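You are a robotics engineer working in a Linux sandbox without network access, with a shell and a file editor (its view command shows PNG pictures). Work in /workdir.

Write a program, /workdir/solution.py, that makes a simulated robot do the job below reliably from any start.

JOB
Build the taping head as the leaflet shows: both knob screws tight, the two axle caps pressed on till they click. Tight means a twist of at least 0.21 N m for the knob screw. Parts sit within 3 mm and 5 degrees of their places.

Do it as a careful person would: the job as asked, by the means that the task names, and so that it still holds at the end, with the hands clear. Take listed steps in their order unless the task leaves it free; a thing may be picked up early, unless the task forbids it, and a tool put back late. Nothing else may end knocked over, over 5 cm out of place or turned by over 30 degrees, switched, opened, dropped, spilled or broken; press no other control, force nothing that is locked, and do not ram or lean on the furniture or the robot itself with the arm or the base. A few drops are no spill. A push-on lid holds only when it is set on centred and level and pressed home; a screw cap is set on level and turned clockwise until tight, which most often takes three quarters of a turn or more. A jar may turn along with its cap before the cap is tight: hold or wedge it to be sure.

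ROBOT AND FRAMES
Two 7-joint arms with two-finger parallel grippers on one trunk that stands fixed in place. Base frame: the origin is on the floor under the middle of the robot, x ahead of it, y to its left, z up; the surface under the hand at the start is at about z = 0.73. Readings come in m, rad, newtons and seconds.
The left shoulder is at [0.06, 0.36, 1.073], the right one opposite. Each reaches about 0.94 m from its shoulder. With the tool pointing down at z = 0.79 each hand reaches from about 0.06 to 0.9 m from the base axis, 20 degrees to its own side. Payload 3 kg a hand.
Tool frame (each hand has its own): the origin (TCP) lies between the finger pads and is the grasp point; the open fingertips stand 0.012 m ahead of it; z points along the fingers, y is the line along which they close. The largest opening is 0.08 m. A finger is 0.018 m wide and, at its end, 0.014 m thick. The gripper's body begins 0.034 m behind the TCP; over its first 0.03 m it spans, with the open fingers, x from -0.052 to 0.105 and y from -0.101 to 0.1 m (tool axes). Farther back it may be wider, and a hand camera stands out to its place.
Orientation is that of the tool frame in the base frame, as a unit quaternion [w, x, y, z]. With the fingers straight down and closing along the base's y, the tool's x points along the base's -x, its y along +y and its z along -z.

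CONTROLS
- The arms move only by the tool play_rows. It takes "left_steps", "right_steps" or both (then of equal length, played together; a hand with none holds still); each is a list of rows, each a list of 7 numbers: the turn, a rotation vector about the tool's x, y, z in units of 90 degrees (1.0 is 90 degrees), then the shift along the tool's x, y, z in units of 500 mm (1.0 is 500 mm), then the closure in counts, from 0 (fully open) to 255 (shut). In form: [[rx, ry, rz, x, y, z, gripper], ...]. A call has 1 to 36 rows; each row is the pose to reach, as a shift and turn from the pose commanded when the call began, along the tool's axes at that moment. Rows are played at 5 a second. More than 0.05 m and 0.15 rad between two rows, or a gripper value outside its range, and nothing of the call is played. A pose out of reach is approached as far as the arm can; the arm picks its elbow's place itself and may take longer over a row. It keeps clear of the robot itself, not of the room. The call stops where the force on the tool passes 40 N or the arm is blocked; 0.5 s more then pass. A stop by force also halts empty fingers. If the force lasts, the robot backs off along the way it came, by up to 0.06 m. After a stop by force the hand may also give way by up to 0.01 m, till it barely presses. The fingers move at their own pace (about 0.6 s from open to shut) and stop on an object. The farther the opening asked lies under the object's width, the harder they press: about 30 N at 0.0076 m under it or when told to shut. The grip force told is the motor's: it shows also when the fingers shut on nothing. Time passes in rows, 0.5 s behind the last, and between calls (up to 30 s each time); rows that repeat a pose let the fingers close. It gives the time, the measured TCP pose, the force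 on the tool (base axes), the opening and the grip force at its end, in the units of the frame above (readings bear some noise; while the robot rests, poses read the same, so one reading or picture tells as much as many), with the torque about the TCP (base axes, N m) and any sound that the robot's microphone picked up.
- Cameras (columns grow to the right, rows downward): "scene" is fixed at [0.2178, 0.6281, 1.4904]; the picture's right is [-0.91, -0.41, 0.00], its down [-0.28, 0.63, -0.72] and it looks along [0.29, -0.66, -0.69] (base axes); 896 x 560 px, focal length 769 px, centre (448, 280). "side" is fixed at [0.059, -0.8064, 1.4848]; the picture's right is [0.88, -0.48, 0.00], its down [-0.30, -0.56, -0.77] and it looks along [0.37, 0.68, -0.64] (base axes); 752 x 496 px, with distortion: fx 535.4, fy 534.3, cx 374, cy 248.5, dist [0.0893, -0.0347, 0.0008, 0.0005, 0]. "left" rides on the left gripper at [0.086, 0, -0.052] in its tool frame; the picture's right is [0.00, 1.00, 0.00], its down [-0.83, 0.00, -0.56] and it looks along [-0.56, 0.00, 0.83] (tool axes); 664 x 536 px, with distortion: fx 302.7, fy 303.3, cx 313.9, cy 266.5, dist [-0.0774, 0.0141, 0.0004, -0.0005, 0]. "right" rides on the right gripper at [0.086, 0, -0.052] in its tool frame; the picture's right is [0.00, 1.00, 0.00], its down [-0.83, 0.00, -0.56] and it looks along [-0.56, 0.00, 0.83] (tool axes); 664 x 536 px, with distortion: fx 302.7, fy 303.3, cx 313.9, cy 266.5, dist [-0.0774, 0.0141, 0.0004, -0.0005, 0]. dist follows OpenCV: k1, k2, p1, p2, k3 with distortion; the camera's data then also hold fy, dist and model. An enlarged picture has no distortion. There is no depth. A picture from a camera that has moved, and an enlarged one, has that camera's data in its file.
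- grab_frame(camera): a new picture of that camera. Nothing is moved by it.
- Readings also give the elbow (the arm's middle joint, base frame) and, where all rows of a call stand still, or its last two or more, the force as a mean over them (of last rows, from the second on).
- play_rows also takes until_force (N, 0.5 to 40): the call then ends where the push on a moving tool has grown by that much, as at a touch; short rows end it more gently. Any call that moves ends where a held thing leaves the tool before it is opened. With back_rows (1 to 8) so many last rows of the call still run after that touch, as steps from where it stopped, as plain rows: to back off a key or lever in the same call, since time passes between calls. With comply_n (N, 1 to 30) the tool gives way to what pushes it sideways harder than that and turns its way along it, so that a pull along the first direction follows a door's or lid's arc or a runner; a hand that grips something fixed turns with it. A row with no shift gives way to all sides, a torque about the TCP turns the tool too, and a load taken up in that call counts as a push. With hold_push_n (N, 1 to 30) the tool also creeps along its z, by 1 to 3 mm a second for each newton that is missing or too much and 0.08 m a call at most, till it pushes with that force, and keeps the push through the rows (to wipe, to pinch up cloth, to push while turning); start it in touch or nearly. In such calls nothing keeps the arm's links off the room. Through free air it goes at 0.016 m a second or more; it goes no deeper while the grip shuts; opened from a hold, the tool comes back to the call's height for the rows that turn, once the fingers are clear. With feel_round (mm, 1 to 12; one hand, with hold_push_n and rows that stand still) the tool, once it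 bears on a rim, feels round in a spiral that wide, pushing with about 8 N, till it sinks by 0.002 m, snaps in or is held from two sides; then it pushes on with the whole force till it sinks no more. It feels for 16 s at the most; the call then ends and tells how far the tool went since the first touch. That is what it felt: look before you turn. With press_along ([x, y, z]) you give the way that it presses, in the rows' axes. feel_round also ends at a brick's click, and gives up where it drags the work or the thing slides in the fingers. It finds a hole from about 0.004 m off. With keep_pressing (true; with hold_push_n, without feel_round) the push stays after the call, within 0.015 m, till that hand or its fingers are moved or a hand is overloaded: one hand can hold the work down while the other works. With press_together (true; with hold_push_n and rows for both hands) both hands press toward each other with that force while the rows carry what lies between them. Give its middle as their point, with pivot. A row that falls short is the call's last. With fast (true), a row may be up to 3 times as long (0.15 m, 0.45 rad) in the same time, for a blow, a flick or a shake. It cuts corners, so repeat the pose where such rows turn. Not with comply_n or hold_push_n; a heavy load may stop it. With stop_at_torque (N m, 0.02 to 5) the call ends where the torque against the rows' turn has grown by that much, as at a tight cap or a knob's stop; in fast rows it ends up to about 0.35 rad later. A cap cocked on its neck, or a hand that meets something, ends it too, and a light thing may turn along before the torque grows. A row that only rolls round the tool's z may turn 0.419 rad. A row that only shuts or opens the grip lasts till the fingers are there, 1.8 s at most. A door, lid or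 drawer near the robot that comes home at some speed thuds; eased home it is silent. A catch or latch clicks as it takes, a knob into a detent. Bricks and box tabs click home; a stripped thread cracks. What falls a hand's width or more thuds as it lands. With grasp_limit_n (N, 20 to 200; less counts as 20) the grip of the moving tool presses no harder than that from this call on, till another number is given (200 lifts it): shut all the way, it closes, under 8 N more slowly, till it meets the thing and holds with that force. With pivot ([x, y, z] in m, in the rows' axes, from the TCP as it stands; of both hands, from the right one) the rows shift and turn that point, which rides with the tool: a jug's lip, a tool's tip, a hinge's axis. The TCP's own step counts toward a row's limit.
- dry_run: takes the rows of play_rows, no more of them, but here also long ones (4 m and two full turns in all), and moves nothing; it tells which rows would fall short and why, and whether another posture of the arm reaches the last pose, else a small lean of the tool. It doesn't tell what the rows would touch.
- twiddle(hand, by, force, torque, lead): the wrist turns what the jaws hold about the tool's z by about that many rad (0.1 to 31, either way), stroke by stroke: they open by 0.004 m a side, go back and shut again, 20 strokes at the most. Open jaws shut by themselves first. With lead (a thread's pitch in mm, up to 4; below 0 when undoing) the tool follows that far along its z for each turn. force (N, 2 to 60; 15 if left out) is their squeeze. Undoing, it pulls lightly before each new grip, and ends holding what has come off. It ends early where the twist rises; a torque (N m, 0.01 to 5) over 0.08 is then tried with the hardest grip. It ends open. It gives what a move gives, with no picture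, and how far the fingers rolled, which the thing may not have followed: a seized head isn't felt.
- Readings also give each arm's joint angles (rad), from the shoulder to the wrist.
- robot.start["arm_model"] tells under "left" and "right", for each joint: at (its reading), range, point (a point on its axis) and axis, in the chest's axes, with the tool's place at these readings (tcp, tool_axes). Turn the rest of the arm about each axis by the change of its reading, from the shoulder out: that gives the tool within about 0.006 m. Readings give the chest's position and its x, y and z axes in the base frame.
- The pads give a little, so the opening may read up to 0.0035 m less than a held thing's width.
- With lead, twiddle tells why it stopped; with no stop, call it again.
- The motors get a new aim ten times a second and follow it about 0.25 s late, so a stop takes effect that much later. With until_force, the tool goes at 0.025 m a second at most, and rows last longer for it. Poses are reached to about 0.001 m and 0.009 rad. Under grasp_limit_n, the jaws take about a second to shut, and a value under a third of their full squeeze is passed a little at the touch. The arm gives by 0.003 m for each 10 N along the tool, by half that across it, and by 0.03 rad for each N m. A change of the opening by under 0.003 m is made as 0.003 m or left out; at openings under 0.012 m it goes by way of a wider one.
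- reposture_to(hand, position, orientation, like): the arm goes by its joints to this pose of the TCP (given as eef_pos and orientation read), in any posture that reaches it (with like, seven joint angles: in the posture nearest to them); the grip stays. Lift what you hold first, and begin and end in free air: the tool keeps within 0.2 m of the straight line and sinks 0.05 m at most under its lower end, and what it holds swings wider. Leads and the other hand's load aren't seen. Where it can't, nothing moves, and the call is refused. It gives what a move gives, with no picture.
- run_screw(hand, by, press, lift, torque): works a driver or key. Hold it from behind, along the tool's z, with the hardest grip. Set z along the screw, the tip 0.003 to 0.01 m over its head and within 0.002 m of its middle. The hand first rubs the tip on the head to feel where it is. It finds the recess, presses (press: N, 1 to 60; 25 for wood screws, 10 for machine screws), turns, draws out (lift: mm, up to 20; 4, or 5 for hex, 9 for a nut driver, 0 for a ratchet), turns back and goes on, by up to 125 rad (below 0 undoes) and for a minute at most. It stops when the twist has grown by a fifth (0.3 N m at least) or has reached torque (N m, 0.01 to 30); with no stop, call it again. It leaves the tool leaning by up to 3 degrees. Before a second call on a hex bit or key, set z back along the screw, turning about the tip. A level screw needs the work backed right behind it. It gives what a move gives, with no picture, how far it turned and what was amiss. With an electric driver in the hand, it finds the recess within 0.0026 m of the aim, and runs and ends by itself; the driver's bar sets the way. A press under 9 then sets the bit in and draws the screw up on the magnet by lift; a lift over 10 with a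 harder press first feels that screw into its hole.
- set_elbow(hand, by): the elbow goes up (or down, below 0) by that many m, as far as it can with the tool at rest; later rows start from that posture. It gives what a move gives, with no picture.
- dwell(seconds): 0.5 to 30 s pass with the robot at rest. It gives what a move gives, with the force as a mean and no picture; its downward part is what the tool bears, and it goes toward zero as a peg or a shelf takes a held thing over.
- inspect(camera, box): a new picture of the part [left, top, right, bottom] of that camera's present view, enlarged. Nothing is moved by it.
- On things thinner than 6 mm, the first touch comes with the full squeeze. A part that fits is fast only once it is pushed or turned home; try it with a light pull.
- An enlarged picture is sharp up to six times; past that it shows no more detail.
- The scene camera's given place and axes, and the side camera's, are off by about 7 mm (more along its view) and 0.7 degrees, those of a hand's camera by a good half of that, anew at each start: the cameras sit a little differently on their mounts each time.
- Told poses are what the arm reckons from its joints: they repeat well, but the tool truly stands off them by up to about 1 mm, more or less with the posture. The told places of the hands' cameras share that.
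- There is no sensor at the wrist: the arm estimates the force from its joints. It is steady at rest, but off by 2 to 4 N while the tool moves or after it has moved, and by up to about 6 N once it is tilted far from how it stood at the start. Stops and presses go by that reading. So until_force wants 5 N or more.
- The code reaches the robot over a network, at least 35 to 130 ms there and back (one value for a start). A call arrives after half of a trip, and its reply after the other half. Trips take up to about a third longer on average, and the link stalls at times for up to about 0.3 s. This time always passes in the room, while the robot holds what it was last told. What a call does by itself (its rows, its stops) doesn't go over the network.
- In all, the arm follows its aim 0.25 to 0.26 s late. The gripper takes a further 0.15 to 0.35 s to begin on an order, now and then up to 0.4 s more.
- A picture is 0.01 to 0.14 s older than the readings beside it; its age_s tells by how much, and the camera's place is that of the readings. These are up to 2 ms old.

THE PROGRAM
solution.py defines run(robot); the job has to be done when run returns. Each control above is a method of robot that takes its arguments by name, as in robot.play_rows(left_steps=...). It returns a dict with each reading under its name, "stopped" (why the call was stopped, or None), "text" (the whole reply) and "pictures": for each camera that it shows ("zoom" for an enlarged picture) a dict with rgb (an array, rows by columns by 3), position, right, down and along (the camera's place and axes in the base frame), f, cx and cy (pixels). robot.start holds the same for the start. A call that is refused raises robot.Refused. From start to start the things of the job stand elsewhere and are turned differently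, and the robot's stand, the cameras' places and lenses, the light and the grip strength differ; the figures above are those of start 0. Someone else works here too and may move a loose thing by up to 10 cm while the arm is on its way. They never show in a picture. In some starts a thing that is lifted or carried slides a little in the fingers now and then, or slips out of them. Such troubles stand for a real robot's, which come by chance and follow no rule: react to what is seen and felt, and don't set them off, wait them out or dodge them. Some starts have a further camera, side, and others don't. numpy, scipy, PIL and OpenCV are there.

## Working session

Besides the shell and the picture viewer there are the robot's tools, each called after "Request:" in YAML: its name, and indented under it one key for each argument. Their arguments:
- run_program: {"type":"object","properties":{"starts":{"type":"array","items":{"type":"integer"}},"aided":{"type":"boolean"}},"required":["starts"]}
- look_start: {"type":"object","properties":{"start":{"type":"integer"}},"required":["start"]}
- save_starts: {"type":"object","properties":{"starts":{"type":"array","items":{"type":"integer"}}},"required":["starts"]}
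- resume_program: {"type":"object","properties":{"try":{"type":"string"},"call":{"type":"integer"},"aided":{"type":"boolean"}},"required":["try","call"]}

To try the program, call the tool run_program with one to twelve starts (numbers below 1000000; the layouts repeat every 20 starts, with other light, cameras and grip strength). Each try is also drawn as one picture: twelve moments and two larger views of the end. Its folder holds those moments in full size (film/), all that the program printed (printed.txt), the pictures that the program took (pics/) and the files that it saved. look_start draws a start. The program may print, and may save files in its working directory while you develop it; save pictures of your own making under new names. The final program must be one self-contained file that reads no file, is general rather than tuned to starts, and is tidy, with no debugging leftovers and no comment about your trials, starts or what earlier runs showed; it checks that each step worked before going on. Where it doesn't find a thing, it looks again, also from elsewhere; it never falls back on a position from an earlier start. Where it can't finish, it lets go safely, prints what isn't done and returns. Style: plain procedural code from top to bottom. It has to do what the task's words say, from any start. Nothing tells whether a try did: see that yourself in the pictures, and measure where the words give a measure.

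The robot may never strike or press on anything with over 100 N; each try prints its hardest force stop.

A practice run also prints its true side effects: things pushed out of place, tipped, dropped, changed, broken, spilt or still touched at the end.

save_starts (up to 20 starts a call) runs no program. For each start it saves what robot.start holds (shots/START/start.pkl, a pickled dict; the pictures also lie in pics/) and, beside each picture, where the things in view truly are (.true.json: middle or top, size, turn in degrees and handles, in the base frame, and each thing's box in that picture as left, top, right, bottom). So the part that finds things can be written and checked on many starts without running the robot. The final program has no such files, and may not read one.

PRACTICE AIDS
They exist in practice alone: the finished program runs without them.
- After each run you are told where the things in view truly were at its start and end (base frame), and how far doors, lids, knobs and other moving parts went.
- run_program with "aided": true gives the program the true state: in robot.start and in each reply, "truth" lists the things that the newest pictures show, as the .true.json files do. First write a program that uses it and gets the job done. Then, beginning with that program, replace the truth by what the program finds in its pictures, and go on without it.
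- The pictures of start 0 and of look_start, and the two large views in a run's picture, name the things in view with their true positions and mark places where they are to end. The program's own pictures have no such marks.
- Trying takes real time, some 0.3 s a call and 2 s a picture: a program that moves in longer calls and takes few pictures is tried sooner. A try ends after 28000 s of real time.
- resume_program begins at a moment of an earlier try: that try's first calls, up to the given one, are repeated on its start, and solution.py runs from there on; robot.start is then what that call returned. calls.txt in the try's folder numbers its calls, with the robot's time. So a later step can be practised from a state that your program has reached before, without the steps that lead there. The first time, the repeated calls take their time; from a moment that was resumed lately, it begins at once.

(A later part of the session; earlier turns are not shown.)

Request:
run_program:
  starts: [113,114,115,116,117,118,119,120,121,122,123,124]
  aided: true

```text
start 113: the program ran to its end; ended at 915 s after 633 calls; force stops 0; side effects: none; picture: runs/025_start113/film.png
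truly, at the start (base frame, m): head frame middle [0.571, 0.061, 0.778], turned -76.0 degrees; spacer sleeve middle [0.367, 0.326, 0.764], turned -62.0 degrees; spacer sleeve middle [0.608, 0.432, 0.764], turned 16.0 degrees; guide roller middle [0.348, 0.003, 0.763], turned -87.0 degrees; guide roller middle [0.405, 0.394, 0.763], turned -152.0 degrees; guide roller middle [0.449, 0.22, 0.763], turned -150.0 degrees; wiper roller middle [0.527, 0.262, 0.763], turned 136.0 degrees; press roller middle [0.429, 0.132, 0.758], turned 148.0 degrees; flanged bush middle [0.36, 0.064, 0.739], turned 159.0 degrees; flanged bush middle [0.376, 0.236, 0.739], turned -113.0 degrees; tape chute middle [0.442, 0.325, 0.763], turned 125.0 degrees; cover plate middle [0.411, -0.251, 0.746], turned 97.0 degrees; knob screw middle [0.609, -0.279, 0.74], turned -142.0 degrees; knob screw middle [0.524, -0.13, 0.74], turned 75.0 degrees; axle cap middle [0.605, -0.199, 0.738], turned -158.0 degrees; axle cap middle [0.599, -0.148, 0.738], turned -91.0 degrees
truly, at the end (base frame, m): head frame middle [0.571, 0.061, 0.778], turned -76.0 degrees; spacer sleeve middle [0.473, 0.093, 0.749], turned -96.0 degrees; spacer sleeve middle [0.501, 0.144, 0.777], turned -13.0 degrees; guide roller middle [0.552, 0.113, 0.776], turned -131.0 degrees; guide roller middle [0.611, 0.083, 0.776], turned 173.0 degrees; guide roller middle [0.591, 0.156, 0.776], turned -167.0 degrees; wiper roller middle [0.556, -0.038, 0.776], turned 119.0 degrees; press roller middle [0.591, 0.021, 0.777], turned -122.0 degrees; flanged bush middle [0.591, 0.021, 0.752], turned -160.0 degrees; flanged bush middle [0.592, 0.021, 0.801], turned -66.0 degrees; tape chute middle [0.527, 0.053, 0.776], turned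 -76.0 degrees; cover plate middle [0.411, -0.251, 0.746], turned 97.0 degrees; knob screw middle [0.609, -0.279, 0.74], turned -142.0 degrees; knob screw middle [0.524, -0.13, 0.74], turned 75.0 degrees; axle cap middle [0.605, -0.199, 0.738], turned -158.0 degrees; axle cap middle [0.599, -0.148, 0.738], turned -91.0 degrees
Stopped: the spacer sleeve could not be fitted.
Not fitted: spacer sleeve, cover plate, knob screw, knob screw, axle cap, axle cap

start 114: the program ran to its end; ended at 563 s after 379 calls; force stops 0; side effects: none; picture: runs/025_start114/film.png
truly, at the start (base frame, m): head frame middle [0.549, -0.153, 0.778], turned -91.0 degrees; spacer sleeve middle [0.406, 0.277, 0.764], turned -140.0 degrees; spacer sleeve middle [0.513, 0.231, 0.764], turned 170.0 degrees; guide roller middle [0.451, 0.114, 0.763], turned 47.0 degrees; guide roller middle [0.386, -0.075, 0.763], turned -30.0 degrees; guide roller middle [0.584, 0.0, 0.763], turned -22.0 degrees; wiper roller middle [0.397, 0.174, 0.763], turned 29.0 degrees; press roller middle [0.585, 0.231, 0.758], turned -102.0 degrees; flanged bush middle [0.438, -0.125, 0.739], turned 61.0 degrees; flanged bush middle [0.492, 0.173, 0.739], turned -86.0 degrees; tape chute middle [0.589, 0.064, 0.763], turned 32.0 degrees; cover plate middle [0.461, -0.437, 0.746], turned 94.0 degrees; knob screw middle [0.398, -0.216, 0.74], turned 86.0 degrees; knob screw middle [0.652, -0.574, 0.74], turned -43.0 degrees; axle cap middle [0.435, -0.274, 0.738], turned 22.0 degrees; axle cap middle [0.643, -0.186, 0.738], turned -52.0 degrees
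truly, at the end (base frame, m): head frame middle [0.542, -0.155, 0.778], turned -91.0 degrees; spacer sleeve middle [0.406, 0.277, 0.764], turned -140.0 degrees; spacer sleeve middle [0.513, 0.231, 0.764], turned 170.0 degrees; guide roller middle [0.585, -0.068, 0.776], turned 43.0 degrees; guide roller middle [0.537, -0.099, 0.776], turned -20.0 degrees; guide roller middle [0.586, -0.144, 0.776], turned -14.0 degrees; wiper roller middle [0.502, -0.246, 0.776], turned -24.0 degrees; press roller middle [0.551, -0.199, 0.777], turned 144.0 degrees; flanged bush middle [0.551, -0.199, 0.752], turned -126.0 degrees; flanged bush middle [0.551, -0.199, 0.801], turned -18.0 degrees; tape chute middle [0.574, 0.105, 0.74], turned -54.0 degrees; cover plate middle [0.461, -0.437, 0.746], turned 94.0 degrees; knob screw middle [0.398, -0.216, 0.74], turned 86.0 degrees; knob screw middle [0.652, -0.574, 0.74], turned -43.0 degrees; axle cap middle [0.435, -0.274, 0.738], turned 22.0 degrees; axle cap middle [0.68, -0.201, 0.738], turned -120.0 degrees
Stopped: no way was found to take the tape chute to its place.
Not fitted: tape chute, spacer sleeve, spacer sleeve, cover plate, knob screw, knob screw, axle cap, axle cap

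start 115: the program ran to its end; ended at 1538 s after 1027 calls; force stops 3, the hardest at 61 N; side effects: none; picture: runs/025_start115/film.png
truly, at the start (base frame, m): head frame middle [0.391, 0.03, 0.778], turned -178.0 degrees; spacer sleeve middle [0.295, 0.175, 0.764], turned 88.0 degrees; spacer sleeve middle [0.499, 0.219, 0.764], turned 91.0 degrees; guide roller middle [0.259, -0.131, 0.763], turned -91.0 degrees; guide roller middle [0.248, 0.268, 0.763], turned -49.0 degrees; guide roller middle [0.402, 0.195, 0.763], turned 103.0 degrees; wiper roller middle [0.53, 0.317, 0.763], turned 53.0 degrees; press roller middle [0.361, 0.421, 0.758], turned 136.0 degrees; flanged bush middle [0.429, -0.111, 0.739], turned 132.0 degrees; flanged bush middle [0.353, 0.147, 0.739], turned -69.0 degrees; tape chute middle [0.655, 0.266, 0.763], turned 81.0 degrees; cover plate middle [0.317, -0.286, 0.746], turned -93.0 degrees; knob screw middle [0.575, -0.31, 0.74], turned 64.0 degrees; knob screw middle [0.554, -0.268, 0.74], turned -17.0 degrees; axle cap middle [0.452, -0.16, 0.738], turned -174.0 degrees; axle cap middle [0.306, -0.134, 0.738], turned 113.0 degrees
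truly, at the end (base frame, m): head frame middle [0.392, 0.03, 0.778], turned 179.0 degrees; spacer sleeve middle [0.491, 0.077, 0.777], turned 60.0 degrees; spacer sleeve middle [0.294, -0.016, 0.777], turned -27.0 degrees; guide roller middle [0.404, -0.014, 0.776], turned -64.0 degrees; guide roller middle [0.449, 0.035, 0.776], turned 51.0 degrees; guide roller middle [0.479, -0.013, 0.776], turned 71.0 degrees; wiper roller middle [0.301, 0.07, 0.776], turned 61.0 degrees; press roller middle [0.348, 0.021, 0.777], turned 64.0 degrees; flanged bush middle [0.348, 0.021, 0.752], turned 141.0 degrees; flanged bush middle [0.348, 0.021, 0.801], turned -150.0 degrees; tape chute middle [0.394, 0.075, 0.776], turned 179.0 degrees; cover plate middle [0.392, 0.031, 0.826], turned 179.0 degrees; knob screw middle [0.491, 0.077, 0.821], turned -132.0 degrees; knob screw middle [0.696, -0.363, 0.74], turned -47.0 degrees; axle cap middle [0.452, -0.16, 0.738], turned -174.0 degrees; axle cap middle [0.306, -0.134, 0.738], turned 113.0 degrees
Stopped: the knob screw could not be fitted.
Not fitted: knob screw, axle cap, axle cap

start 116: the program ran to its end; ended at 689 s after 461 calls; force stops 0; side effects: none; picture: runs/025_start116/film.png
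truly, at the start (base frame, m): head frame middle [0.545, -0.09, 0.778], turned -79.0 degrees; spacer sleeve middle [0.336, -0.141, 0.764], turned 8.0 degrees; spacer sleeve middle [0.569, 0.163, 0.764], turned 103.0 degrees; guide roller middle [0.35, -0.027, 0.763], turned -100.0 degrees; guide roller middle [0.408, 0.058, 0.763], turned 149.0 degrees; guide roller middle [0.422, 0.196, 0.763], turned 118.0 degrees; wiper roller middle [0.565, 0.263, 0.763], turned -52.0 degrees; press roller middle [0.489, 0.185, 0.758], turned 179.0 degrees; flanged bush middle [0.411, -0.009, 0.739], turned 144.0 degrees; flanged bush middle [0.461, 0.12, 0.739], turned -106.0 degrees; tape chute middle [0.483, 0.33, 0.763], turned -111.0 degrees; cover plate middle [0.42, -0.467, 0.746], turned 89.0 degrees; knob screw middle [0.402, -0.104, 0.74], turned -124.0 degrees; knob screw middle [0.682, -0.385, 0.74], turned -22.0 degrees; axle cap middle [0.361, -0.278, 0.738], turned 96.0 degrees; axle cap middle [0.411, -0.179, 0.738], turned -33.0 degrees
truly, at the end (base frame, m): head frame middle [0.541, -0.088, 0.778], turned -80.0 degrees; spacer sleeve middle [0.336, -0.141, 0.764], turned 8.0 degrees; spacer sleeve middle [0.569, 0.163, 0.764], turned 103.0 degrees; guide roller middle [0.567, 0.006, 0.776], turned -84.0 degrees; guide roller middle [0.673, -0.03, 0.742], turned 31.0 degrees; guide roller middle [0.583, -0.069, 0.776], turned 91.0 degrees; wiper roller middle [0.565, 0.263, 0.763], turned -52.0 degrees; press roller middle [0.559, -0.13, 0.777], turned 88.0 degrees; flanged bush middle [0.559, -0.13, 0.752], turned 63.0 degrees; flanged bush middle [0.559, -0.13, 0.801], turned -101.0 degrees; tape chute middle [0.483, 0.33, 0.763], turned -111.0 degrees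; cover plate middle [0.42, -0.467, 0.746], turned 89.0 degrees; knob screw middle [0.398, -0.102, 0.74], turned -162.0 degrees; knob screw middle [0.682, -0.385, 0.74], turned -22.0 degrees; axle cap middle [0.361, -0.278, 0.738], turned 96.0 degrees; axle cap middle [0.411, -0.179, 0.738], turned -33.0 degrees
Stopped: no way was found to take the guide roller to its place.
Not fitted: guide roller, wiper roller, tape chute, spacer sleeve, spacer sleeve, cover plate, knob screw, knob screw, axle cap, axle cap

start 117: the program ran to its end; ended at 745 s after 443 calls; force stops 0; side effects: none; picture: runs/025_start117/film.png
truly, at the start (base frame, m): head frame middle [0.41, -0.109, 0.778], turned -85.0 degrees; spacer sleeve middle [0.544, -0.155, 0.764], turned 12.0 degrees; spacer sleeve middle [0.504, 0.151, 0.764], turned 2.0 degrees; guide roller middle [0.247, -0.037, 0.763], turned -151.0 degrees; guide roller middle [0.32, 0.32, 0.763], turned -142.0 degrees; guide roller middle [0.263, 0.061, 0.763], turned -73.0 degrees; wiper roller middle [0.549, 0.095, 0.763], turned 50.0 degrees; press roller middle [0.463, 0.224, 0.758], turned -26.0 degrees; flanged bush middle [0.453, 0.099, 0.739], turned -143.0 degrees; flanged bush middle [0.378, 0.166, 0.739], turned -109.0 degrees; tape chute middle [0.253, -0.197, 0.763], turned -127.0 degrees; cover plate middle [0.324, -0.45, 0.746], turned 112.0 degrees; knob screw middle [0.544, -0.435, 0.74], turned 155.0 degrees; knob screw middle [0.452, -0.257, 0.74], turned 163.0 degrees; axle cap middle [0.252, -0.123, 0.738], turned 87.0 degrees; axle cap middle [0.533, -0.085, 0.738], turned 65.0 degrees
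truly, at the end (base frame, m): head frame middle [0.41, -0.111, 0.778], turned -94.0 degrees; spacer sleeve middle [0.544, -0.155, 0.764], turned 12.0 degrees; spacer sleeve middle [0.504, 0.151, 0.764], turned 2.0 degrees; guide roller middle [0.458, -0.027, 0.776], turned 170.0 degrees; guide roller middle [0.454, -0.103, 0.776], turned 13.0 degrees; guide roller middle [0.391, -0.1, 0.755], turned 30.0 degrees; wiper roller middle [0.549, 0.095, 0.763], turned 50.0 degrees; press roller middle [0.416, -0.156, 0.777], turned -38.0 degrees; flanged bush middle [0.416, -0.156, 0.752], turned 23.0 degrees; flanged bush middle [0.416, -0.156, 0.801], turned -149.0 degrees; tape chute middle [0.253, -0.197, 0.763], turned -127.0 degrees; cover plate middle [0.324, -0.45, 0.746], turned 112.0 degrees; knob screw middle [0.544, -0.435, 0.74], turned 155.0 degrees; knob screw middle [0.452, -0.257, 0.74], turned 163.0 degrees; axle cap middle [0.252, -0.123, 0.738], turned 87.0 degrees; axle cap middle [0.533, -0.085, 0.738], turned 65.0 degrees
Stopped: no way was found to take the guide roller to its place.
Not fitted: guide roller, wiper roller, tape chute, spacer sleeve, spacer sleeve, cover plate, knob screw, knob screw, axle cap, axle cap

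start 118: the program ran to its end; ended at 1369 s after 782 calls; force stops 0; side effects: none; picture: runs/025_start118/film.png
truly, at the start (base frame, m): head frame middle [0.521, 0.011, 0.778], turned 179.0 degrees; spacer sleeve middle [0.655, 0.215, 0.764], turned -77.0 degrees; spacer sleeve middle [0.497, 0.221, 0.764], turned 78.0 degrees; guide roller middle [0.518, 0.394, 0.763], turned -115.0 degrees; guide roller middle [0.488, 0.142, 0.763], turned 0.0 degrees; guide roller middle [0.341, 0.187, 0.763], turned 168.0 degrees; wiper roller middle [0.618, 0.354, 0.763], turned -123.0 degrees; press roller middle [0.44, 0.506, 0.758], turned -63.0 degrees; flanged bush middle [0.403, 0.238, 0.739], turned -68.0 degrees; flanged bush middle [0.498, 0.313, 0.739], turned -89.0 degrees; tape chute middle [0.555, 0.304, 0.763], turned 116.0 degrees; cover plate middle [0.404, -0.249, 0.746], turned -89.0 degrees; knob screw middle [0.675, -0.196, 0.74], turned 38.0 degrees; knob screw middle [0.512, -0.129, 0.74], turned 158.0 degrees; axle cap middle [0.344, -0.084, 0.738], turned 22.0 degrees; axle cap middle [0.721, -0.136, 0.738], turned -95.0 degrees
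truly, at the end (base frame, m): head frame middle [0.525, 0.014, 0.778], turned 177.0 degrees; spacer sleeve middle [0.425, -0.028, 0.777], turned -160.0 degrees; spacer sleeve middle [0.626, 0.057, 0.777], turned 71.0 degrees; guide roller middle [0.611, -0.032, 0.776], turned -136.0 degrees; guide roller middle [0.582, 0.018, 0.776], turned 12.0 degrees; guide roller middle [0.535, -0.031, 0.776], turned 165.0 degrees; wiper roller middle [0.435, 0.057, 0.776], turned -156.0 degrees; press roller middle [0.481, 0.006, 0.777], turned -149.0 degrees; flanged bush middle [0.481, 0.006, 0.752], turned -54.0 degrees; flanged bush middle [0.481, 0.006, 0.801], turned -17.0 degrees; tape chute middle [0.529, 0.059, 0.776], turned -3.0 degrees; cover plate middle [0.525, 0.014, 0.826], turned 177.0 degrees; knob screw middle [0.625, 0.057, 0.821], turned 156.0 degrees; knob screw middle [0.425, -0.029, 0.821], turned -16.0 degrees; axle cap middle [0.362, -0.291, 0.739], turned 149.0 degrees; axle cap middle [0.481, 0.007, 0.825], turned -126.0 degrees
Stopped: no way was found to take the axle cap to its place.
Not fitted: axle cap

start 119: the program ran to its end; ended at 844 s after 603 calls; force stops 0; side effects: none; picture: runs/025_start119/film.png
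truly, at the start (base frame, m): head frame middle [0.457, -0.054, 0.778], turned -90.0 degrees; spacer sleeve middle [0.452, 0.277, 0.764], turned -85.0 degrees; spacer sleeve middle [0.304, 0.318, 0.764], turned 37.0 degrees; guide roller middle [0.362, 0.102, 0.763], turned -158.0 degrees; guide roller middle [0.485, 0.214, 0.763], turned 87.0 degrees; guide roller middle [0.513, 0.114, 0.763], turned 48.0 degrees; wiper roller middle [0.599, 0.248, 0.763], turned 113.0 degrees; press roller middle [0.525, 0.323, 0.758], turned -132.0 degrees; flanged bush middle [0.603, -0.022, 0.739], turned 28.0 degrees; flanged bush middle [0.379, 0.252, 0.739], turned -86.0 degrees; tape chute middle [0.685, 0.151, 0.763], turned 129.0 degrees; cover plate middle [0.352, -0.35, 0.746], turned -99.0 degrees; knob screw middle [0.563, -0.24, 0.74], turned 134.0 degrees; knob screw middle [0.485, -0.413, 0.74], turned -177.0 degrees; axle cap middle [0.586, -0.133, 0.738], turned 157.0 degrees; axle cap middle [0.334, -0.16, 0.738], turned 70.0 degrees
truly, at the end (base frame, m): head frame middle [0.46, -0.054, 0.778], turned -91.0 degrees; spacer sleeve middle [0.413, 0.044, 0.777], turned -116.0 degrees; spacer sleeve middle [0.173, -0.093, 0.057], turned -148.0 degrees; guide roller middle [0.504, -0.043, 0.776], turned -171.0 degrees; guide roller middle [0.454, 0.002, 0.776], turned -175.0 degrees; guide roller middle [0.503, 0.033, 0.776], turned 33.0 degrees; wiper roller middle [0.421, -0.146, 0.776], turned 70.0 degrees; press roller middle [0.468, -0.099, 0.777], turned -137.0 degrees; flanged bush middle [0.469, -0.099, 0.752], turned -57.0 degrees; flanged bush middle [0.469, -0.099, 0.801], turned -137.0 degrees; tape chute middle [0.415, -0.052, 0.776], turned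 -91.0 degrees; cover plate middle [0.352, -0.35, 0.746], turned -99.0 degrees; knob screw middle [0.563, -0.24, 0.74], turned 134.0 degrees; knob screw middle [0.485, -0.413, 0.74], turned -177.0 degrees; axle cap middle [0.643, 0.396, 0.738], turned 147.0 degrees; axle cap middle [0.334, -0.16, 0.738], turned 70.0 degrees
Stopped: the spacer sleeve was not found again.
Not fitted: spacer sleeve, cover plate, knob screw, knob screw, axle cap, axle cap

start 120: the program ran to its end; ended at 978 s after 645 calls; force stops 0; side effects: none; picture: runs/025_start120/film.png
truly, at the start (base frame, m): head frame middle [0.445, -0.009, 0.778], turned -85.0 degrees; spacer sleeve middle [0.491, 0.192, 0.764], turned -99.0 degrees; spacer sleeve middle [0.689, 0.316, 0.764], turned 137.0 degrees; guide roller middle [0.421, 0.236, 0.763], turned 148.0 degrees; guide roller middle [0.336, -0.032, 0.763], turned -83.0 degrees; guide roller middle [0.335, 0.174, 0.763], turned 112.0 degrees; wiper roller middle [0.649, 0.198, 0.763], turned -75.0 degrees; press roller middle [0.58, 0.057, 0.758], turned -97.0 degrees; flanged bush middle [0.321, -0.161, 0.739], turned 178.0 degrees; flanged bush middle [0.415, 0.152, 0.739], turned -76.0 degrees; tape chute middle [0.466, 0.263, 0.763], turned -85.0 degrees; cover plate middle [0.455, -0.455, 0.746], turned -92.0 degrees; knob screw middle [0.648, -0.327, 0.74], turned -102.0 degrees; knob screw middle [0.575, -0.257, 0.74], turned 71.0 degrees; axle cap middle [0.512, -0.185, 0.738], turned 26.0 degrees; axle cap middle [0.583, -0.485, 0.738], turned -34.0 degrees
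truly, at the end (base frame, m): head frame middle [0.447, -0.008, 0.778], turned -86.0 degrees; spacer sleeve middle [0.503, -0.102, 0.777], turned -29.0 degrees; spacer sleeve middle [0.392, 0.086, 0.777], turned 104.0 degrees; guide roller middle [0.482, 0.083, 0.776], turned 149.0 degrees; guide roller middle [0.437, 0.047, 0.776], turned 37.0 degrees; guide roller middle [0.49, 0.008, 0.776], turned 106.0 degrees; wiper roller middle [0.416, -0.103, 0.776], turned -119.0 degrees; press roller middle [0.461, -0.051, 0.777], turned -153.0 degrees; flanged bush middle [0.461, -0.051, 0.801], turned -101.0 degrees; tape chute middle [0.403, -0.009, 0.776], turned -86.0 degrees; cover plate middle [0.44, -0.221, 0.786], turned -89.0 degrees; knob screw middle [0.648, -0.327, 0.74], turned -102.0 degrees; knob screw middle [0.575, -0.257, 0.74], turned 71.0 degrees; axle cap middle [0.512, -0.185, 0.738], turned 26.0 degrees; axle cap middle [0.583, -0.485, 0.738], turned -34.0 degrees
Stopped: the cover plate was not found again.
Not fitted: cover plate, knob screw, knob screw, axle cap, axle cap

start 121: the program ran to its end; ended at 969 s after 602 calls; force stops 0; side effects: none; picture: runs/025_start121/film.png
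truly, at the start (base frame, m): head frame middle [0.442, -0.011, 0.778], turned 91.0 degrees; spacer sleeve middle [0.423, 0.381, 0.764], turned -168.0 degrees; spacer sleeve middle [0.567, 0.071, 0.764], turned 18.0 degrees; guide roller middle [0.554, 0.25, 0.763], turned 62.0 degrees; guide roller middle [0.603, -0.039, 0.763], turned -14.0 degrees; guide roller middle [0.703, 0.214, 0.763], turned 39.0 degrees; wiper roller middle [0.454, 0.325, 0.763], turned -173.0 degrees; press roller middle [0.478, 0.174, 0.758], turned 20.0 degrees; flanged bush middle [0.337, 0.025, 0.739], turned 26.0 degrees; flanged bush middle [0.367, 0.151, 0.739], turned -102.0 degrees; tape chute middle [0.348, 0.257, 0.763], turned 26.0 degrees; cover plate middle [0.376, -0.314, 0.746], turned -92.0 degrees; knob screw middle [0.542, -0.243, 0.74], turned -42.0 degrees; knob screw middle [0.575, -0.201, 0.74], turned -151.0 degrees; axle cap middle [0.599, 0.014, 0.738], turned 147.0 degrees; axle cap middle [0.461, -0.163, 0.738], turned -30.0 degrees
truly, at the end (base frame, m): head frame middle [0.444, -0.015, 0.778], turned 88.0 degrees; spacer sleeve middle [0.433, -0.027, 0.754], turned -152.0 degrees; spacer sleeve middle [0.489, -0.114, 0.777], turned 54.0 degrees; guide roller middle [0.4, -0.025, 0.776], turned 28.0 degrees; guide roller middle [0.399, -0.101, 0.776], turned 23.0 degrees; guide roller middle [0.448, -0.071, 0.776], turned -57.0 degrees; wiper roller middle [0.485, 0.076, 0.776], turned 166.0 degrees; press roller middle [0.436, 0.03, 0.777], turned -3.0 degrees; flanged bush middle [0.436, 0.03, 0.752], turned -45.0 degrees; flanged bush middle [0.436, 0.03, 0.801], turned -38.0 degrees; tape chute middle [0.489, -0.018, 0.776], turned 88.0 degrees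; cover plate middle [0.376, -0.314, 0.746], turned -92.0 degrees; knob screw middle [0.542, -0.243, 0.74], turned -42.0 degrees; knob screw middle [0.575, -0.201, 0.74], turned -151.0 degrees; axle cap middle [0.599, 0.014, 0.738], turned 147.0 degrees; axle cap middle [0.461, -0.163, 0.738], turned -30.0 degrees
Stopped: no way was found to take the spacer sleeve to its place.
Not fitted: spacer sleeve, cover plate, knob screw, knob screw, axle cap, axle cap

start 122: the program ran to its end; ended at 472 s after 329 calls; force stops 0; side effects: none; picture: runs/025_start122/film.png
truly, at the start (base frame, m): head frame middle [0.401, -0.081, 0.778], turned -87.0 degrees; spacer sleeve middle [0.511, -0.221, 0.764], turned -172.0 degrees; spacer sleeve middle [0.56, 0.131, 0.764], turned -13.0 degrees; guide roller middle [0.41, 0.148, 0.763], turned -124.0 degrees; guide roller middle [0.539, -0.021, 0.763], turned -128.0 degrees; guide roller middle [0.254, 0.141, 0.763], turned -73.0 degrees; wiper roller middle [0.265, 0.228, 0.763], turned -46.0 degrees; press roller middle [0.466, 0.238, 0.758], turned 113.0 degrees; flanged bush middle [0.482, 0.104, 0.739], turned 131.0 degrees; flanged bush middle [0.288, 0.091, 0.739], turned -80.0 degrees; tape chute middle [0.267, -0.051, 0.763], turned -104.0 degrees; cover plate middle [0.311, -0.401, 0.746], turned -97.0 degrees; knob screw middle [0.539, -0.16, 0.74], turned 59.0 degrees; knob screw middle [0.438, -0.266, 0.74], turned -169.0 degrees; axle cap middle [0.522, -0.31, 0.738], turned -166.0 degrees; axle cap middle [0.411, -0.552, 0.738], turned -36.0 degrees
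truly, at the end (base frame, m): head frame middle [0.401, -0.081, 0.778], turned -87.0 degrees; spacer sleeve middle [0.511, -0.221, 0.764], turned -172.0 degrees; spacer sleeve middle [0.56, 0.131, 0.764], turned -13.0 degrees; guide roller middle [0.41, 0.148, 0.763], turned -124.0 degrees; guide roller middle [0.539, -0.021, 0.763], turned -128.0 degrees; guide roller middle [0.254, 0.141, 0.763], turned -73.0 degrees; wiper roller middle [0.265, 0.228, 0.763], turned -46.0 degrees; press roller middle [0.466, 0.238, 0.758], turned 113.0 degrees; flanged bush middle [0.461, 0.189, 0.739], turned 128.0 degrees; flanged bush middle [0.288, 0.091, 0.739], turned -80.0 degrees; tape chute middle [0.267, -0.051, 0.763], turned -104.0 degrees; cover plate middle [0.311, -0.401, 0.746], turned -97.0 degrees; knob screw middle [0.627, -0.509, 0.74], turned 25.0 degrees; knob screw middle [0.438, -0.266, 0.74], turned -169.0 degrees; axle cap middle [0.522, -0.31, 0.738], turned -166.0 degrees; axle cap middle [0.411, -0.552, 0.738], turned -36.0 degrees
Stopped: the lower flanged bush could not be fitted.
Not fitted: lower flanged bush, press roller, upper flanged bush, guide roller, guide roller, guide roller, wiper roller, tape chute, spacer sleeve, spacer sleeve, cover plate, knob screw, knob screw, axle cap, axle cap

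start 123: the program ran to its end; ended at 827 s after 512 calls; force stops 0; side effects: none; picture: runs/025_start123/film.png
truly, at the start (base frame, m): head frame middle [0.65, -0.05, 0.778], turned -90.0 degrees; spacer sleeve middle [0.782, 0.264, 0.764], turned -68.0 degrees; spacer sleeve middle [0.728, 0.175, 0.764], turned 151.0 degrees; guide roller middle [0.639, 0.257, 0.763], turned 127.0 degrees; guide roller middle [0.534, 0.052, 0.763], turned -9.0 degrees; guide roller middle [0.581, 0.185, 0.763], turned -4.0 degrees; wiper roller middle [0.576, 0.109, 0.763], turned -162.0 degrees; press roller middle [0.553, 0.272, 0.758], turned -41.0 degrees; flanged bush middle [0.711, 0.392, 0.739], turned 153.0 degrees; flanged bush middle [0.63, 0.207, 0.739], turned -94.0 degrees; tape chute middle [0.68, 0.105, 0.763], turned 10.0 degrees; cover plate middle [0.601, -0.327, 0.746], turned -90.0 degrees; knob screw middle [0.537, -0.046, 0.74], turned 179.0 degrees; knob screw middle [0.745, -0.118, 0.74], turned -90.0 degrees; axle cap middle [0.829, -0.217, 0.738], turned -50.0 degrees; axle cap middle [0.502, -0.315, 0.738], turned -44.0 degrees
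truly, at the end (base frame, m): head frame middle [0.649, -0.05, 0.778], turned -90.0 degrees; spacer sleeve middle [0.782, 0.264, 0.764], turned -68.0 degrees; spacer sleeve middle [0.728, 0.175, 0.764], turned 151.0 degrees; guide roller middle [0.692, 0.038, 0.776], turned 88.0 degrees; guide roller middle [0.694, -0.038, 0.776], turned 53.0 degrees; guide roller middle [0.731, -0.014, 0.75], turned 70.0 degrees; wiper roller middle [0.576, 0.109, 0.763], turned -162.0 degrees; press roller middle [0.66, -0.094, 0.777], turned -159.0 degrees; flanged bush middle [0.66, -0.094, 0.752], turned 152.0 degrees; flanged bush middle [0.66, -0.094, 0.801], turned 171.0 degrees; tape chute middle [0.68, 0.105, 0.763], turned 10.0 degrees; cover plate middle [0.601, -0.327, 0.746], turned -90.0 degrees; knob screw middle [0.537, -0.042, 0.74], turned 141.0 degrees; knob screw middle [0.524, -0.658, 0.74], turned -84.0 degrees; axle cap middle [0.829, -0.217, 0.738], turned -50.0 degrees; axle cap middle [0.502, -0.315, 0.738], turned -44.0 degrees
Stopped: the guide roller could not be fitted.
Not fitted: guide roller, wiper roller, tape chute, spacer sleeve, spacer sleeve, cover plate, knob screw, knob screw, axle cap, axle cap

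start 124: the program ran to its end; ended at 610 s after 381 calls; force stops 0; side effects: none; picture: runs/025_start124/film.png
truly, at the start (base frame, m): head frame middle [0.585, -0.044, 0.778], turned 82.0 degrees; spacer sleeve middle [0.529, 0.116, 0.764], turned 45.0 degrees; spacer sleeve middle [0.397, 0.321, 0.764], turned 113.0 degrees; guide roller middle [0.372, 0.223, 0.763], turned 67.0 degrees; guide roller middle [0.443, -0.155, 0.763], turned -118.0 degrees; guide roller middle [0.527, 0.185, 0.763], turned -168.0 degrees; wiper roller middle [0.608, 0.298, 0.763], turned 139.0 degrees; press roller middle [0.615, 0.217, 0.758], turned -106.0 degrees; flanged bush middle [0.461, 0.155, 0.739], turned -25.0 degrees; flanged bush middle [0.377, 0.108, 0.739], turned -78.0 degrees; tape chute middle [0.453, -0.022, 0.763], turned -51.0 degrees; cover plate middle [0.441, -0.349, 0.746], turned -89.0 degrees; knob screw middle [0.387, -0.168, 0.74], turned 58.0 degrees; knob screw middle [0.673, -0.372, 0.74], turned -39.0 degrees; axle cap middle [0.428, 0.052, 0.738], turned -136.0 degrees; axle cap middle [0.379, -0.056, 0.738], turned -148.0 degrees
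truly, at the end (base frame, m): head frame middle [0.585, -0.044, 0.778], turned 82.0 degrees; spacer sleeve middle [0.527, 0.116, 0.764], turned 45.0 degrees; spacer sleeve middle [0.397, 0.321, 0.764], turned 113.0 degrees; guide roller middle [0.372, 0.223, 0.763], turned 67.0 degrees; guide roller middle [0.443, -0.155, 0.763], turned -118.0 degrees; guide roller middle [0.527, 0.185, 0.763], turned -168.0 degrees; wiper roller middle [0.608, 0.298, 0.763], turned 139.0 degrees; press roller middle [0.564, 0.13, 0.754], turned 174.0 degrees; flanged bush middle [0.582, 0.001, 0.752], turned 34.0 degrees; flanged bush middle [0.377, 0.108, 0.739], turned -78.0 degrees; tape chute middle [0.453, -0.022, 0.763], turned -51.0 degrees; cover plate middle [0.441, -0.349, 0.746], turned -89.0 degrees; knob screw middle [0.387, -0.168, 0.74], turned 58.0 degrees; knob screw middle [0.673, -0.372, 0.74], turned -39.0 degrees; axle cap middle [0.428, 0.052, 0.738], turned -136.0 degrees; axle cap middle [0.379, -0.056, 0.738], turned -148.0 degrees
Stopped: the press roller could not be fitted.
Not fitted: press roller, upper flanged bush, guide roller, guide roller, guide roller, wiper roller, tape chute, spacer sleeve, spacer sleeve, cover plate, knob screw, knob screw, axle cap, axle cap
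```

```bash
cd /workdir; cat dev/sum.py; cat dev/lg.sh; for s in 122 124; do echo "=== $s"; dev/lg.sh 025_start$s "=====|FORCED|tip_frame|next_move|< take|< put|look_for|find |truly|dry|FAILED|line_up|lowered|grasp" 190 | tail -45; done
```

```text
import sys,glob,re
for d in sorted(sum((glob.glob(f'/workdir/runs/{a}*') for a in sys.argv[1:]),[])):
    L=open(d+'/log.txt').read().split('\n'); print('#####',d.split('/')[-1],L[-2][:40], '|', open(d+'/printed.txt').read().strip().replace('\n',' / ')[:200])
    step=''; n=0; L=[re.sub(r'\{.hold_push_n[^}]*\}|/ stopped in row 10.*measured one','hold_push',l) for l in L]
    for l in L:
        l=re.sub(r'the force on the tool changed by as much as was asked; the commanded pose now lies on the row.s line, as far along as the tool got','force',l)
        if '=====' in l: step=l.split('step ')[1]; continue
        m=re.search(r'share ([0-9.]+) n\d+ d\[([^]]*)\] r\[([^]]*)\]',l); show=False
        if m:
            sh=float(m[1]); dd=max(abs(float(x)) for x in m[2].split()); rr=[abs(float(x)) for x in m[3].split()]
            show= sh<0.7 or dd>(4 if 'measure_thing' in l else 1.8) or max(rr[:2])>2
            if 'gone' in l: show=sh<0.35
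        elif re.search(r'hold_push|> take .*(cap|screw)' if not step else r'hold_push|40 N|= False|put = None|gap_over = None|FORCED|MULTI|out of reach|FAILED|REFUSED|look_for  |tip_frame  |set_aside  |Error|File |dry |reposture',l): show=True
        elif 'find' in l and step: show=True
        elif 'stopped' in l and 'twiddle' not in l and not ('screw' in step and 'force |' in l): show=True
        elif 'twiddle' in l and 'stopped' in l and 'torque asked' not in l: show=True
        elif 'heard' in l and 'snap' not in l: show=True
        if show:
            n+=1
            if n<=int(__import__('os').environ.get('N',25)): print(' ',step,'|',re.sub(r'\s+',' ',l)[:230])
    if n>25: print('  ...',n)
#!/bin/bash
grep -E "$2" /workdir/runs/$1/log.txt | sed -E 's/the force on the tool changed by as much as was asked.*tool got/force/; s/ +/ /g; s/\{.hold_push_n[^}]*\}/SPIRAL/; s/play_rows //' | cut -c1-${3:-220}
=== 122
[163 236s] truly [([0.461, 0.189, 0.739], 0), ([0.288, 0.091, 0.739], 180)]
[166 244s] < look_for = None cpu2.6
[166 244s] < take = False cpu2.8
[168 244s] < next_move = (lower bush@[0.461 0.189 0.739], left, [0.4608 0.189 0.749 ]y-91t0.0, ([ 0.4128 -0.1243 0.7851]y-87t0.0), head@[ 0.4 -0.081 0.78 ]) cpu0.2
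[177 253s] > look_for (lower bush@[0.461 0.189 0.74 ])
[186 268s] find lower bush ['[0.461 0.189 0.739] 0.73/1.65 t0', '[0.461 0.189 0.739] 0.73/1.45 t0', '[0.461 0.189 0.726] 0.82/1.31 t177', '[0.461 0.189 0.739] 0.41/1.10 t180', '[0.462 0.187 
[186 268s] truly [([0.461, 0.189, 0.739], 0), ([0.288, 0.091, 0.739], 180)]
[189 275s] < look_for = None cpu2.4
[189 275s] < take = False cpu2.6
[191 275s] < next_move = (lower bush@[0.461 0.189 0.739], left, [0.4608 0.1891 0.7489]y-93t0.0, ([ 0.4128 -0.1243 0.7851]y-87t0.0), head@[ 0.4 -0.081 0.78 ]) cpu0.2
[200 284s] > look_for (lower bush@[0.461 0.189 0.74 ])
[209 299s] find lower bush ['[0.461 0.189 0.739] 0.72/1.65 t0', '[0.461 0.189 0.739] 0.72/1.44 t1', '[0.461 0.189 0.726] 0.79/1.28 t175', '[0.461 0.189 0.739] 0.41/1.10 t180', '[0.463 0.192 
[209 299s] truly [([0.461, 0.189, 0.739], 0), ([0.288, 0.091, 0.739], 180)]
[212 306s] < look_for = None cpu2.5
[212 306s] < take = False cpu2.7
[214 306s] < next_move = (lower bush@[0.461 0.189 0.739], left, [0.4606 0.1889 0.7489]y-99t0.0, ([ 0.4128 -0.1243 0.7851]y-87t0.0), head@[ 0.4 -0.081 0.78 ]) cpu0.2
[223 316s] > look_for (lower bush@[0.461 0.189 0.74 ])
[232 332s] find lower bush ['[0.461 0.189 0.739] 0.72/1.64 t0', '[0.461 0.189 0.738] 0.74/1.45 t0', '[0.461 0.189 0.725] 0.81/1.28 t178', '[0.462 0.187 0.741] 0.41/1.09 t118', '[0.461 0.189 
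[232 332s] truly [([0.461, 0.189, 0.739], 0), ([0.288, 0.091, 0.739], 180)]
[235 339s] < look_for = None cpu2.6
[235 339s] < take = False cpu2.7
[237 339s] < next_move = (lower bush@[0.461 0.189 0.739], left, [0.4608 0.1888 0.7489]y-92t0.0, ([ 0.4128 -0.1243 0.7851]y-87t0.0), head@[ 0.4 -0.081 0.78 ]) cpu0.2
[246 348s] > look_for (lower bush@[0.461 0.189 0.74 ])
[255 364s] find lower bush ['[0.461 0.189 0.739] 0.72/1.65 t0', '[0.461 0.189 0.739] 0.73/1.45 t0', '[0.461 0.189 0.726] 0.78/1.27 t175', '[0.463 0.192 0.741] 0.38/1.08 t119', '[0.461 0.189 
[255 364s] truly [([0.461, 0.189, 0.739], 0), ([0.288, 0.091, 0.739], 180)]
[258 371s] < look_for = None cpu2.9
[258 371s] < take = False cpu3.0
[260 371s] < next_move = (lower bush@[0.461 0.189 0.739], left, [0.4606 0.1892 0.7489]y-94t0.0, ([ 0.4128 -0.1243 0.7851]y-87t0.0), head@[ 0.4 -0.081 0.78 ]) cpu0.2
[269 381s] > look_for (lower bush@[0.461 0.189 0.74 ])
[278 396s] find lower bush ['[0.461 0.189 0.739] 0.71/1.63 t0', '[0.461 0.189 0.739] 0.72/1.44 t1', '[0.461 0.189 0.726] 0.80/1.29 t176', '[0.461 0.189 0.739] 0.39/1.07 t180', '[0.462 0.187 
[278 396s] truly [([0.461, 0.189, 0.739], 0), ([0.288, 0.091, 0.739], 180)]
[281 404s] < look_for = None cpu2.9
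[281 404s] < take = False cpu3.0
[283 404s] < next_move = (lower bush@[0.461 0.189 0.739], left, [0.4606 0.189 0.7489]y-93t0.0, ([ 0.4128 -0.1243 0.7851]y-87t0.0), head@[ 0.4 -0.081 0.78 ]) cpu0.2
[292 413s] > look_for (lower bush@[0.461 0.189 0.74 ])
[301 428s] find lower bush ['[0.461 0.189 0.739] 0.71/1.63 t0', '[0.461 0.189 0.739] 0.71/1.43 t1', '[0.461 0.189 0.726] 0.80/1.28 t176', '[0.462 0.187 0.741] 0.41/1.10 t118', '[0.461 0.189 
[301 428s] truly [([0.461, 0.189, 0.739], 0), ([0.288, 0.091, 0.739], 180)]
[304 436s] < look_for = None cpu2.6
[304 436s] < take = False cpu2.8
[306 436s] < next_move = (lower bush@[0.46 0.189 0.739], left, [0.4604 0.1892 0.7489]y-100t0.0, ([ 0.4128 -0.1243 0.7851]y-87t0.0), head@[ 0.4 -0.081 0.78 ]) cpu0.2
[315 446s] > look_for (lower bush@[0.461 0.189 0.74 ])
[324 461s] find lower bush ['[0.461 0.189 0.739] 0.72/1.64 t0', '[0.461 0.189 0.739] 0.73/1.44 t1', '[0.461 0.189 0.726] 0.82/1.30 t177', '[0.462 0.187 0.741] 0.42/1.11 t118', '[0.461 0.189 
[324 461s] truly [([0.461, 0.189, 0.739], 0), ([0.288, 0.091, 0.739], 180)]
[327 468s] < look_for = None cpu2.7
[327 468s] < take = False cpu2.8
=== 124
[218 337s] truly [([0.564, 0.13, 0.754], 90)]
[221 346s] < look_for = None cpu4.3
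[221 346s] < take = False cpu4.4
[225 353s] < next_move = (press@[0.563 0.13 0.754], right, [0.5671 0.146 0.7599]y9t20.0, ([0.4856 0.4539 0.754 ]y30t90.0, [0.496 0.4435 0.754 ]y60t90.0, [0.5103 0.4397 0.754 ]y90t90.0, [0.52
[234 367s] < grasp = False cpu0.0
[236 371s] > look_for (press@[0.565 0.13 0.754])
[245 383s] find press ['[0.564 0.13 0.754] 0.95/1.51 t90', '[0.564 0.13 0.754] 0.93/1.30 t90']
[245 383s] truly [([0.564, 0.13, 0.754], 90)]
[248 393s] < look_for = None cpu4.8
[248 393s] < take = False cpu5.0
[250 393s] < next_move = (press@[0.564 0.13 0.754], right, [0.568 0.1456 0.7595]y9t20.0, ([0.4856 0.4539 0.754 ]y30t90.0, [0.496 0.4435 0.754 ]y60t90.0, [0.5103 0.4397 0.754 ]y90t90.0, [0.52
[259 406s] < grasp = False cpu0.0
[261 410s] > look_for (press@[0.565 0.13 0.754])
[270 422s] find press ['[0.564 0.13 0.754] 0.95/1.50 t90', '[0.564 0.13 0.753] 0.91/1.27 t90']
[270 422s] truly [([0.564, 0.13, 0.754], 90)]
[273 431s] < look_for = None cpu4.5
[273 431s] < take = False cpu4.6
[277 439s] < next_move = (press@[0.565 0.13 0.754], left, [0.5682 0.1455 0.7594]y9t20.0, ([0.4856 0.4539 0.754 ]y30t90.0, [0.496 0.4435 0.754 ]y60t90.0, [0.5103 0.4397 0.754 ]y90t90.0, [0.52
[286 451s] < grasp = False cpu0.0
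[288 454s] > look_for (press@[0.564 0.131 0.754])
[297 467s] find press ['[0.564 0.13 0.754] 0.85/1.38 t90', '[0.564 0.13 0.754] 0.86/1.19 t90', '[ 0.563 -0.168 0.849] 0.31/0.82 t90']
[297 467s] truly [([0.564, 0.13, 0.754], 90)]
[300 476s] < look_for = None cpu4.2
[300 476s] < take = False cpu4.4
[302 476s] < next_move = (press@[0.564 0.131 0.754], left, [0.5676 0.1462 0.76 ]y9t20.0, ([0.4856 0.4539 0.754 ]y30t90.0, [0.496 0.4435 0.754 ]y60t90.0, [0.5103 0.4397 0.754 ]y90t90.0, [0.52
[311 489s] < grasp = False cpu0.0
[313 492s] > look_for (press@[0.564 0.131 0.754])
[322 505s] find press ['[0.563 0.13 0.754] 0.79/1.32 t90', '[0.563 0.13 0.755] 0.84/1.17 t90', '[ 0.553 -0.192 0.834] 0.31/0.79 t90', '[ 0.563 -0.187 0.836] 0.41/0.73 t85']
[322 505s] truly [([0.564, 0.13, 0.754], 90)]
[325 514s] < look_for = None cpu4.5
[325 514s] < take = False cpu4.7
[329 521s] < next_move = (press@[0.563 0.13 0.755], right, [0.5671 0.146 0.7604]y9t20.0, ([0.4856 0.4539 0.754 ]y30t90.0, [0.496 0.4435 0.754 ]y60t90.0, [0.5103 0.4397 0.754 ]y90t90.0, [0.52
[338 534s] < grasp = False cpu0.0
[340 538s] > look_for (press@[0.564 0.13 0.754])
[349 550s] find press ['[0.564 0.13 0.754] 0.95/1.53 t90', '[0.564 0.13 0.753] 0.93/1.31 t90']
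[349 550s] truly [([0.564, 0.13, 0.754], 90)]
[352 560s] < look_for = None cpu4.7
[352 560s] < take = False cpu4.9
[356 568s] < next_move = (press@[0.565 0.13 0.754], left, [0.5682 0.1456 0.7596]y9t20.0, ([0.4856 0.4539 0.754 ]y30t90.0, [0.496 0.4435 0.754 ]y60t90.0, [0.5103 0.4397 0.754 ]y90t90.0, [0.52
[365 579s] < grasp = False cpu0.0
[367 583s] > look_for (press@[0.563 0.13 0.754])
[376 596s] find press ['[0.564 0.13 0.754] 0.84/1.37 t90', '[0.564 0.13 0.754] 0.84/1.17 t90', '[ 0.567 -0.175 0.849] 0.56/1.08 t90', '[ 0.568 -0.175 0.85 ] 0.53/0.84 t86']
[376 596s] truly [([0.564, 0.13, 0.754], 90)]
[379 605s] < look_for = None cpu4.6
[379 605s] < take = False cpu4.7
```

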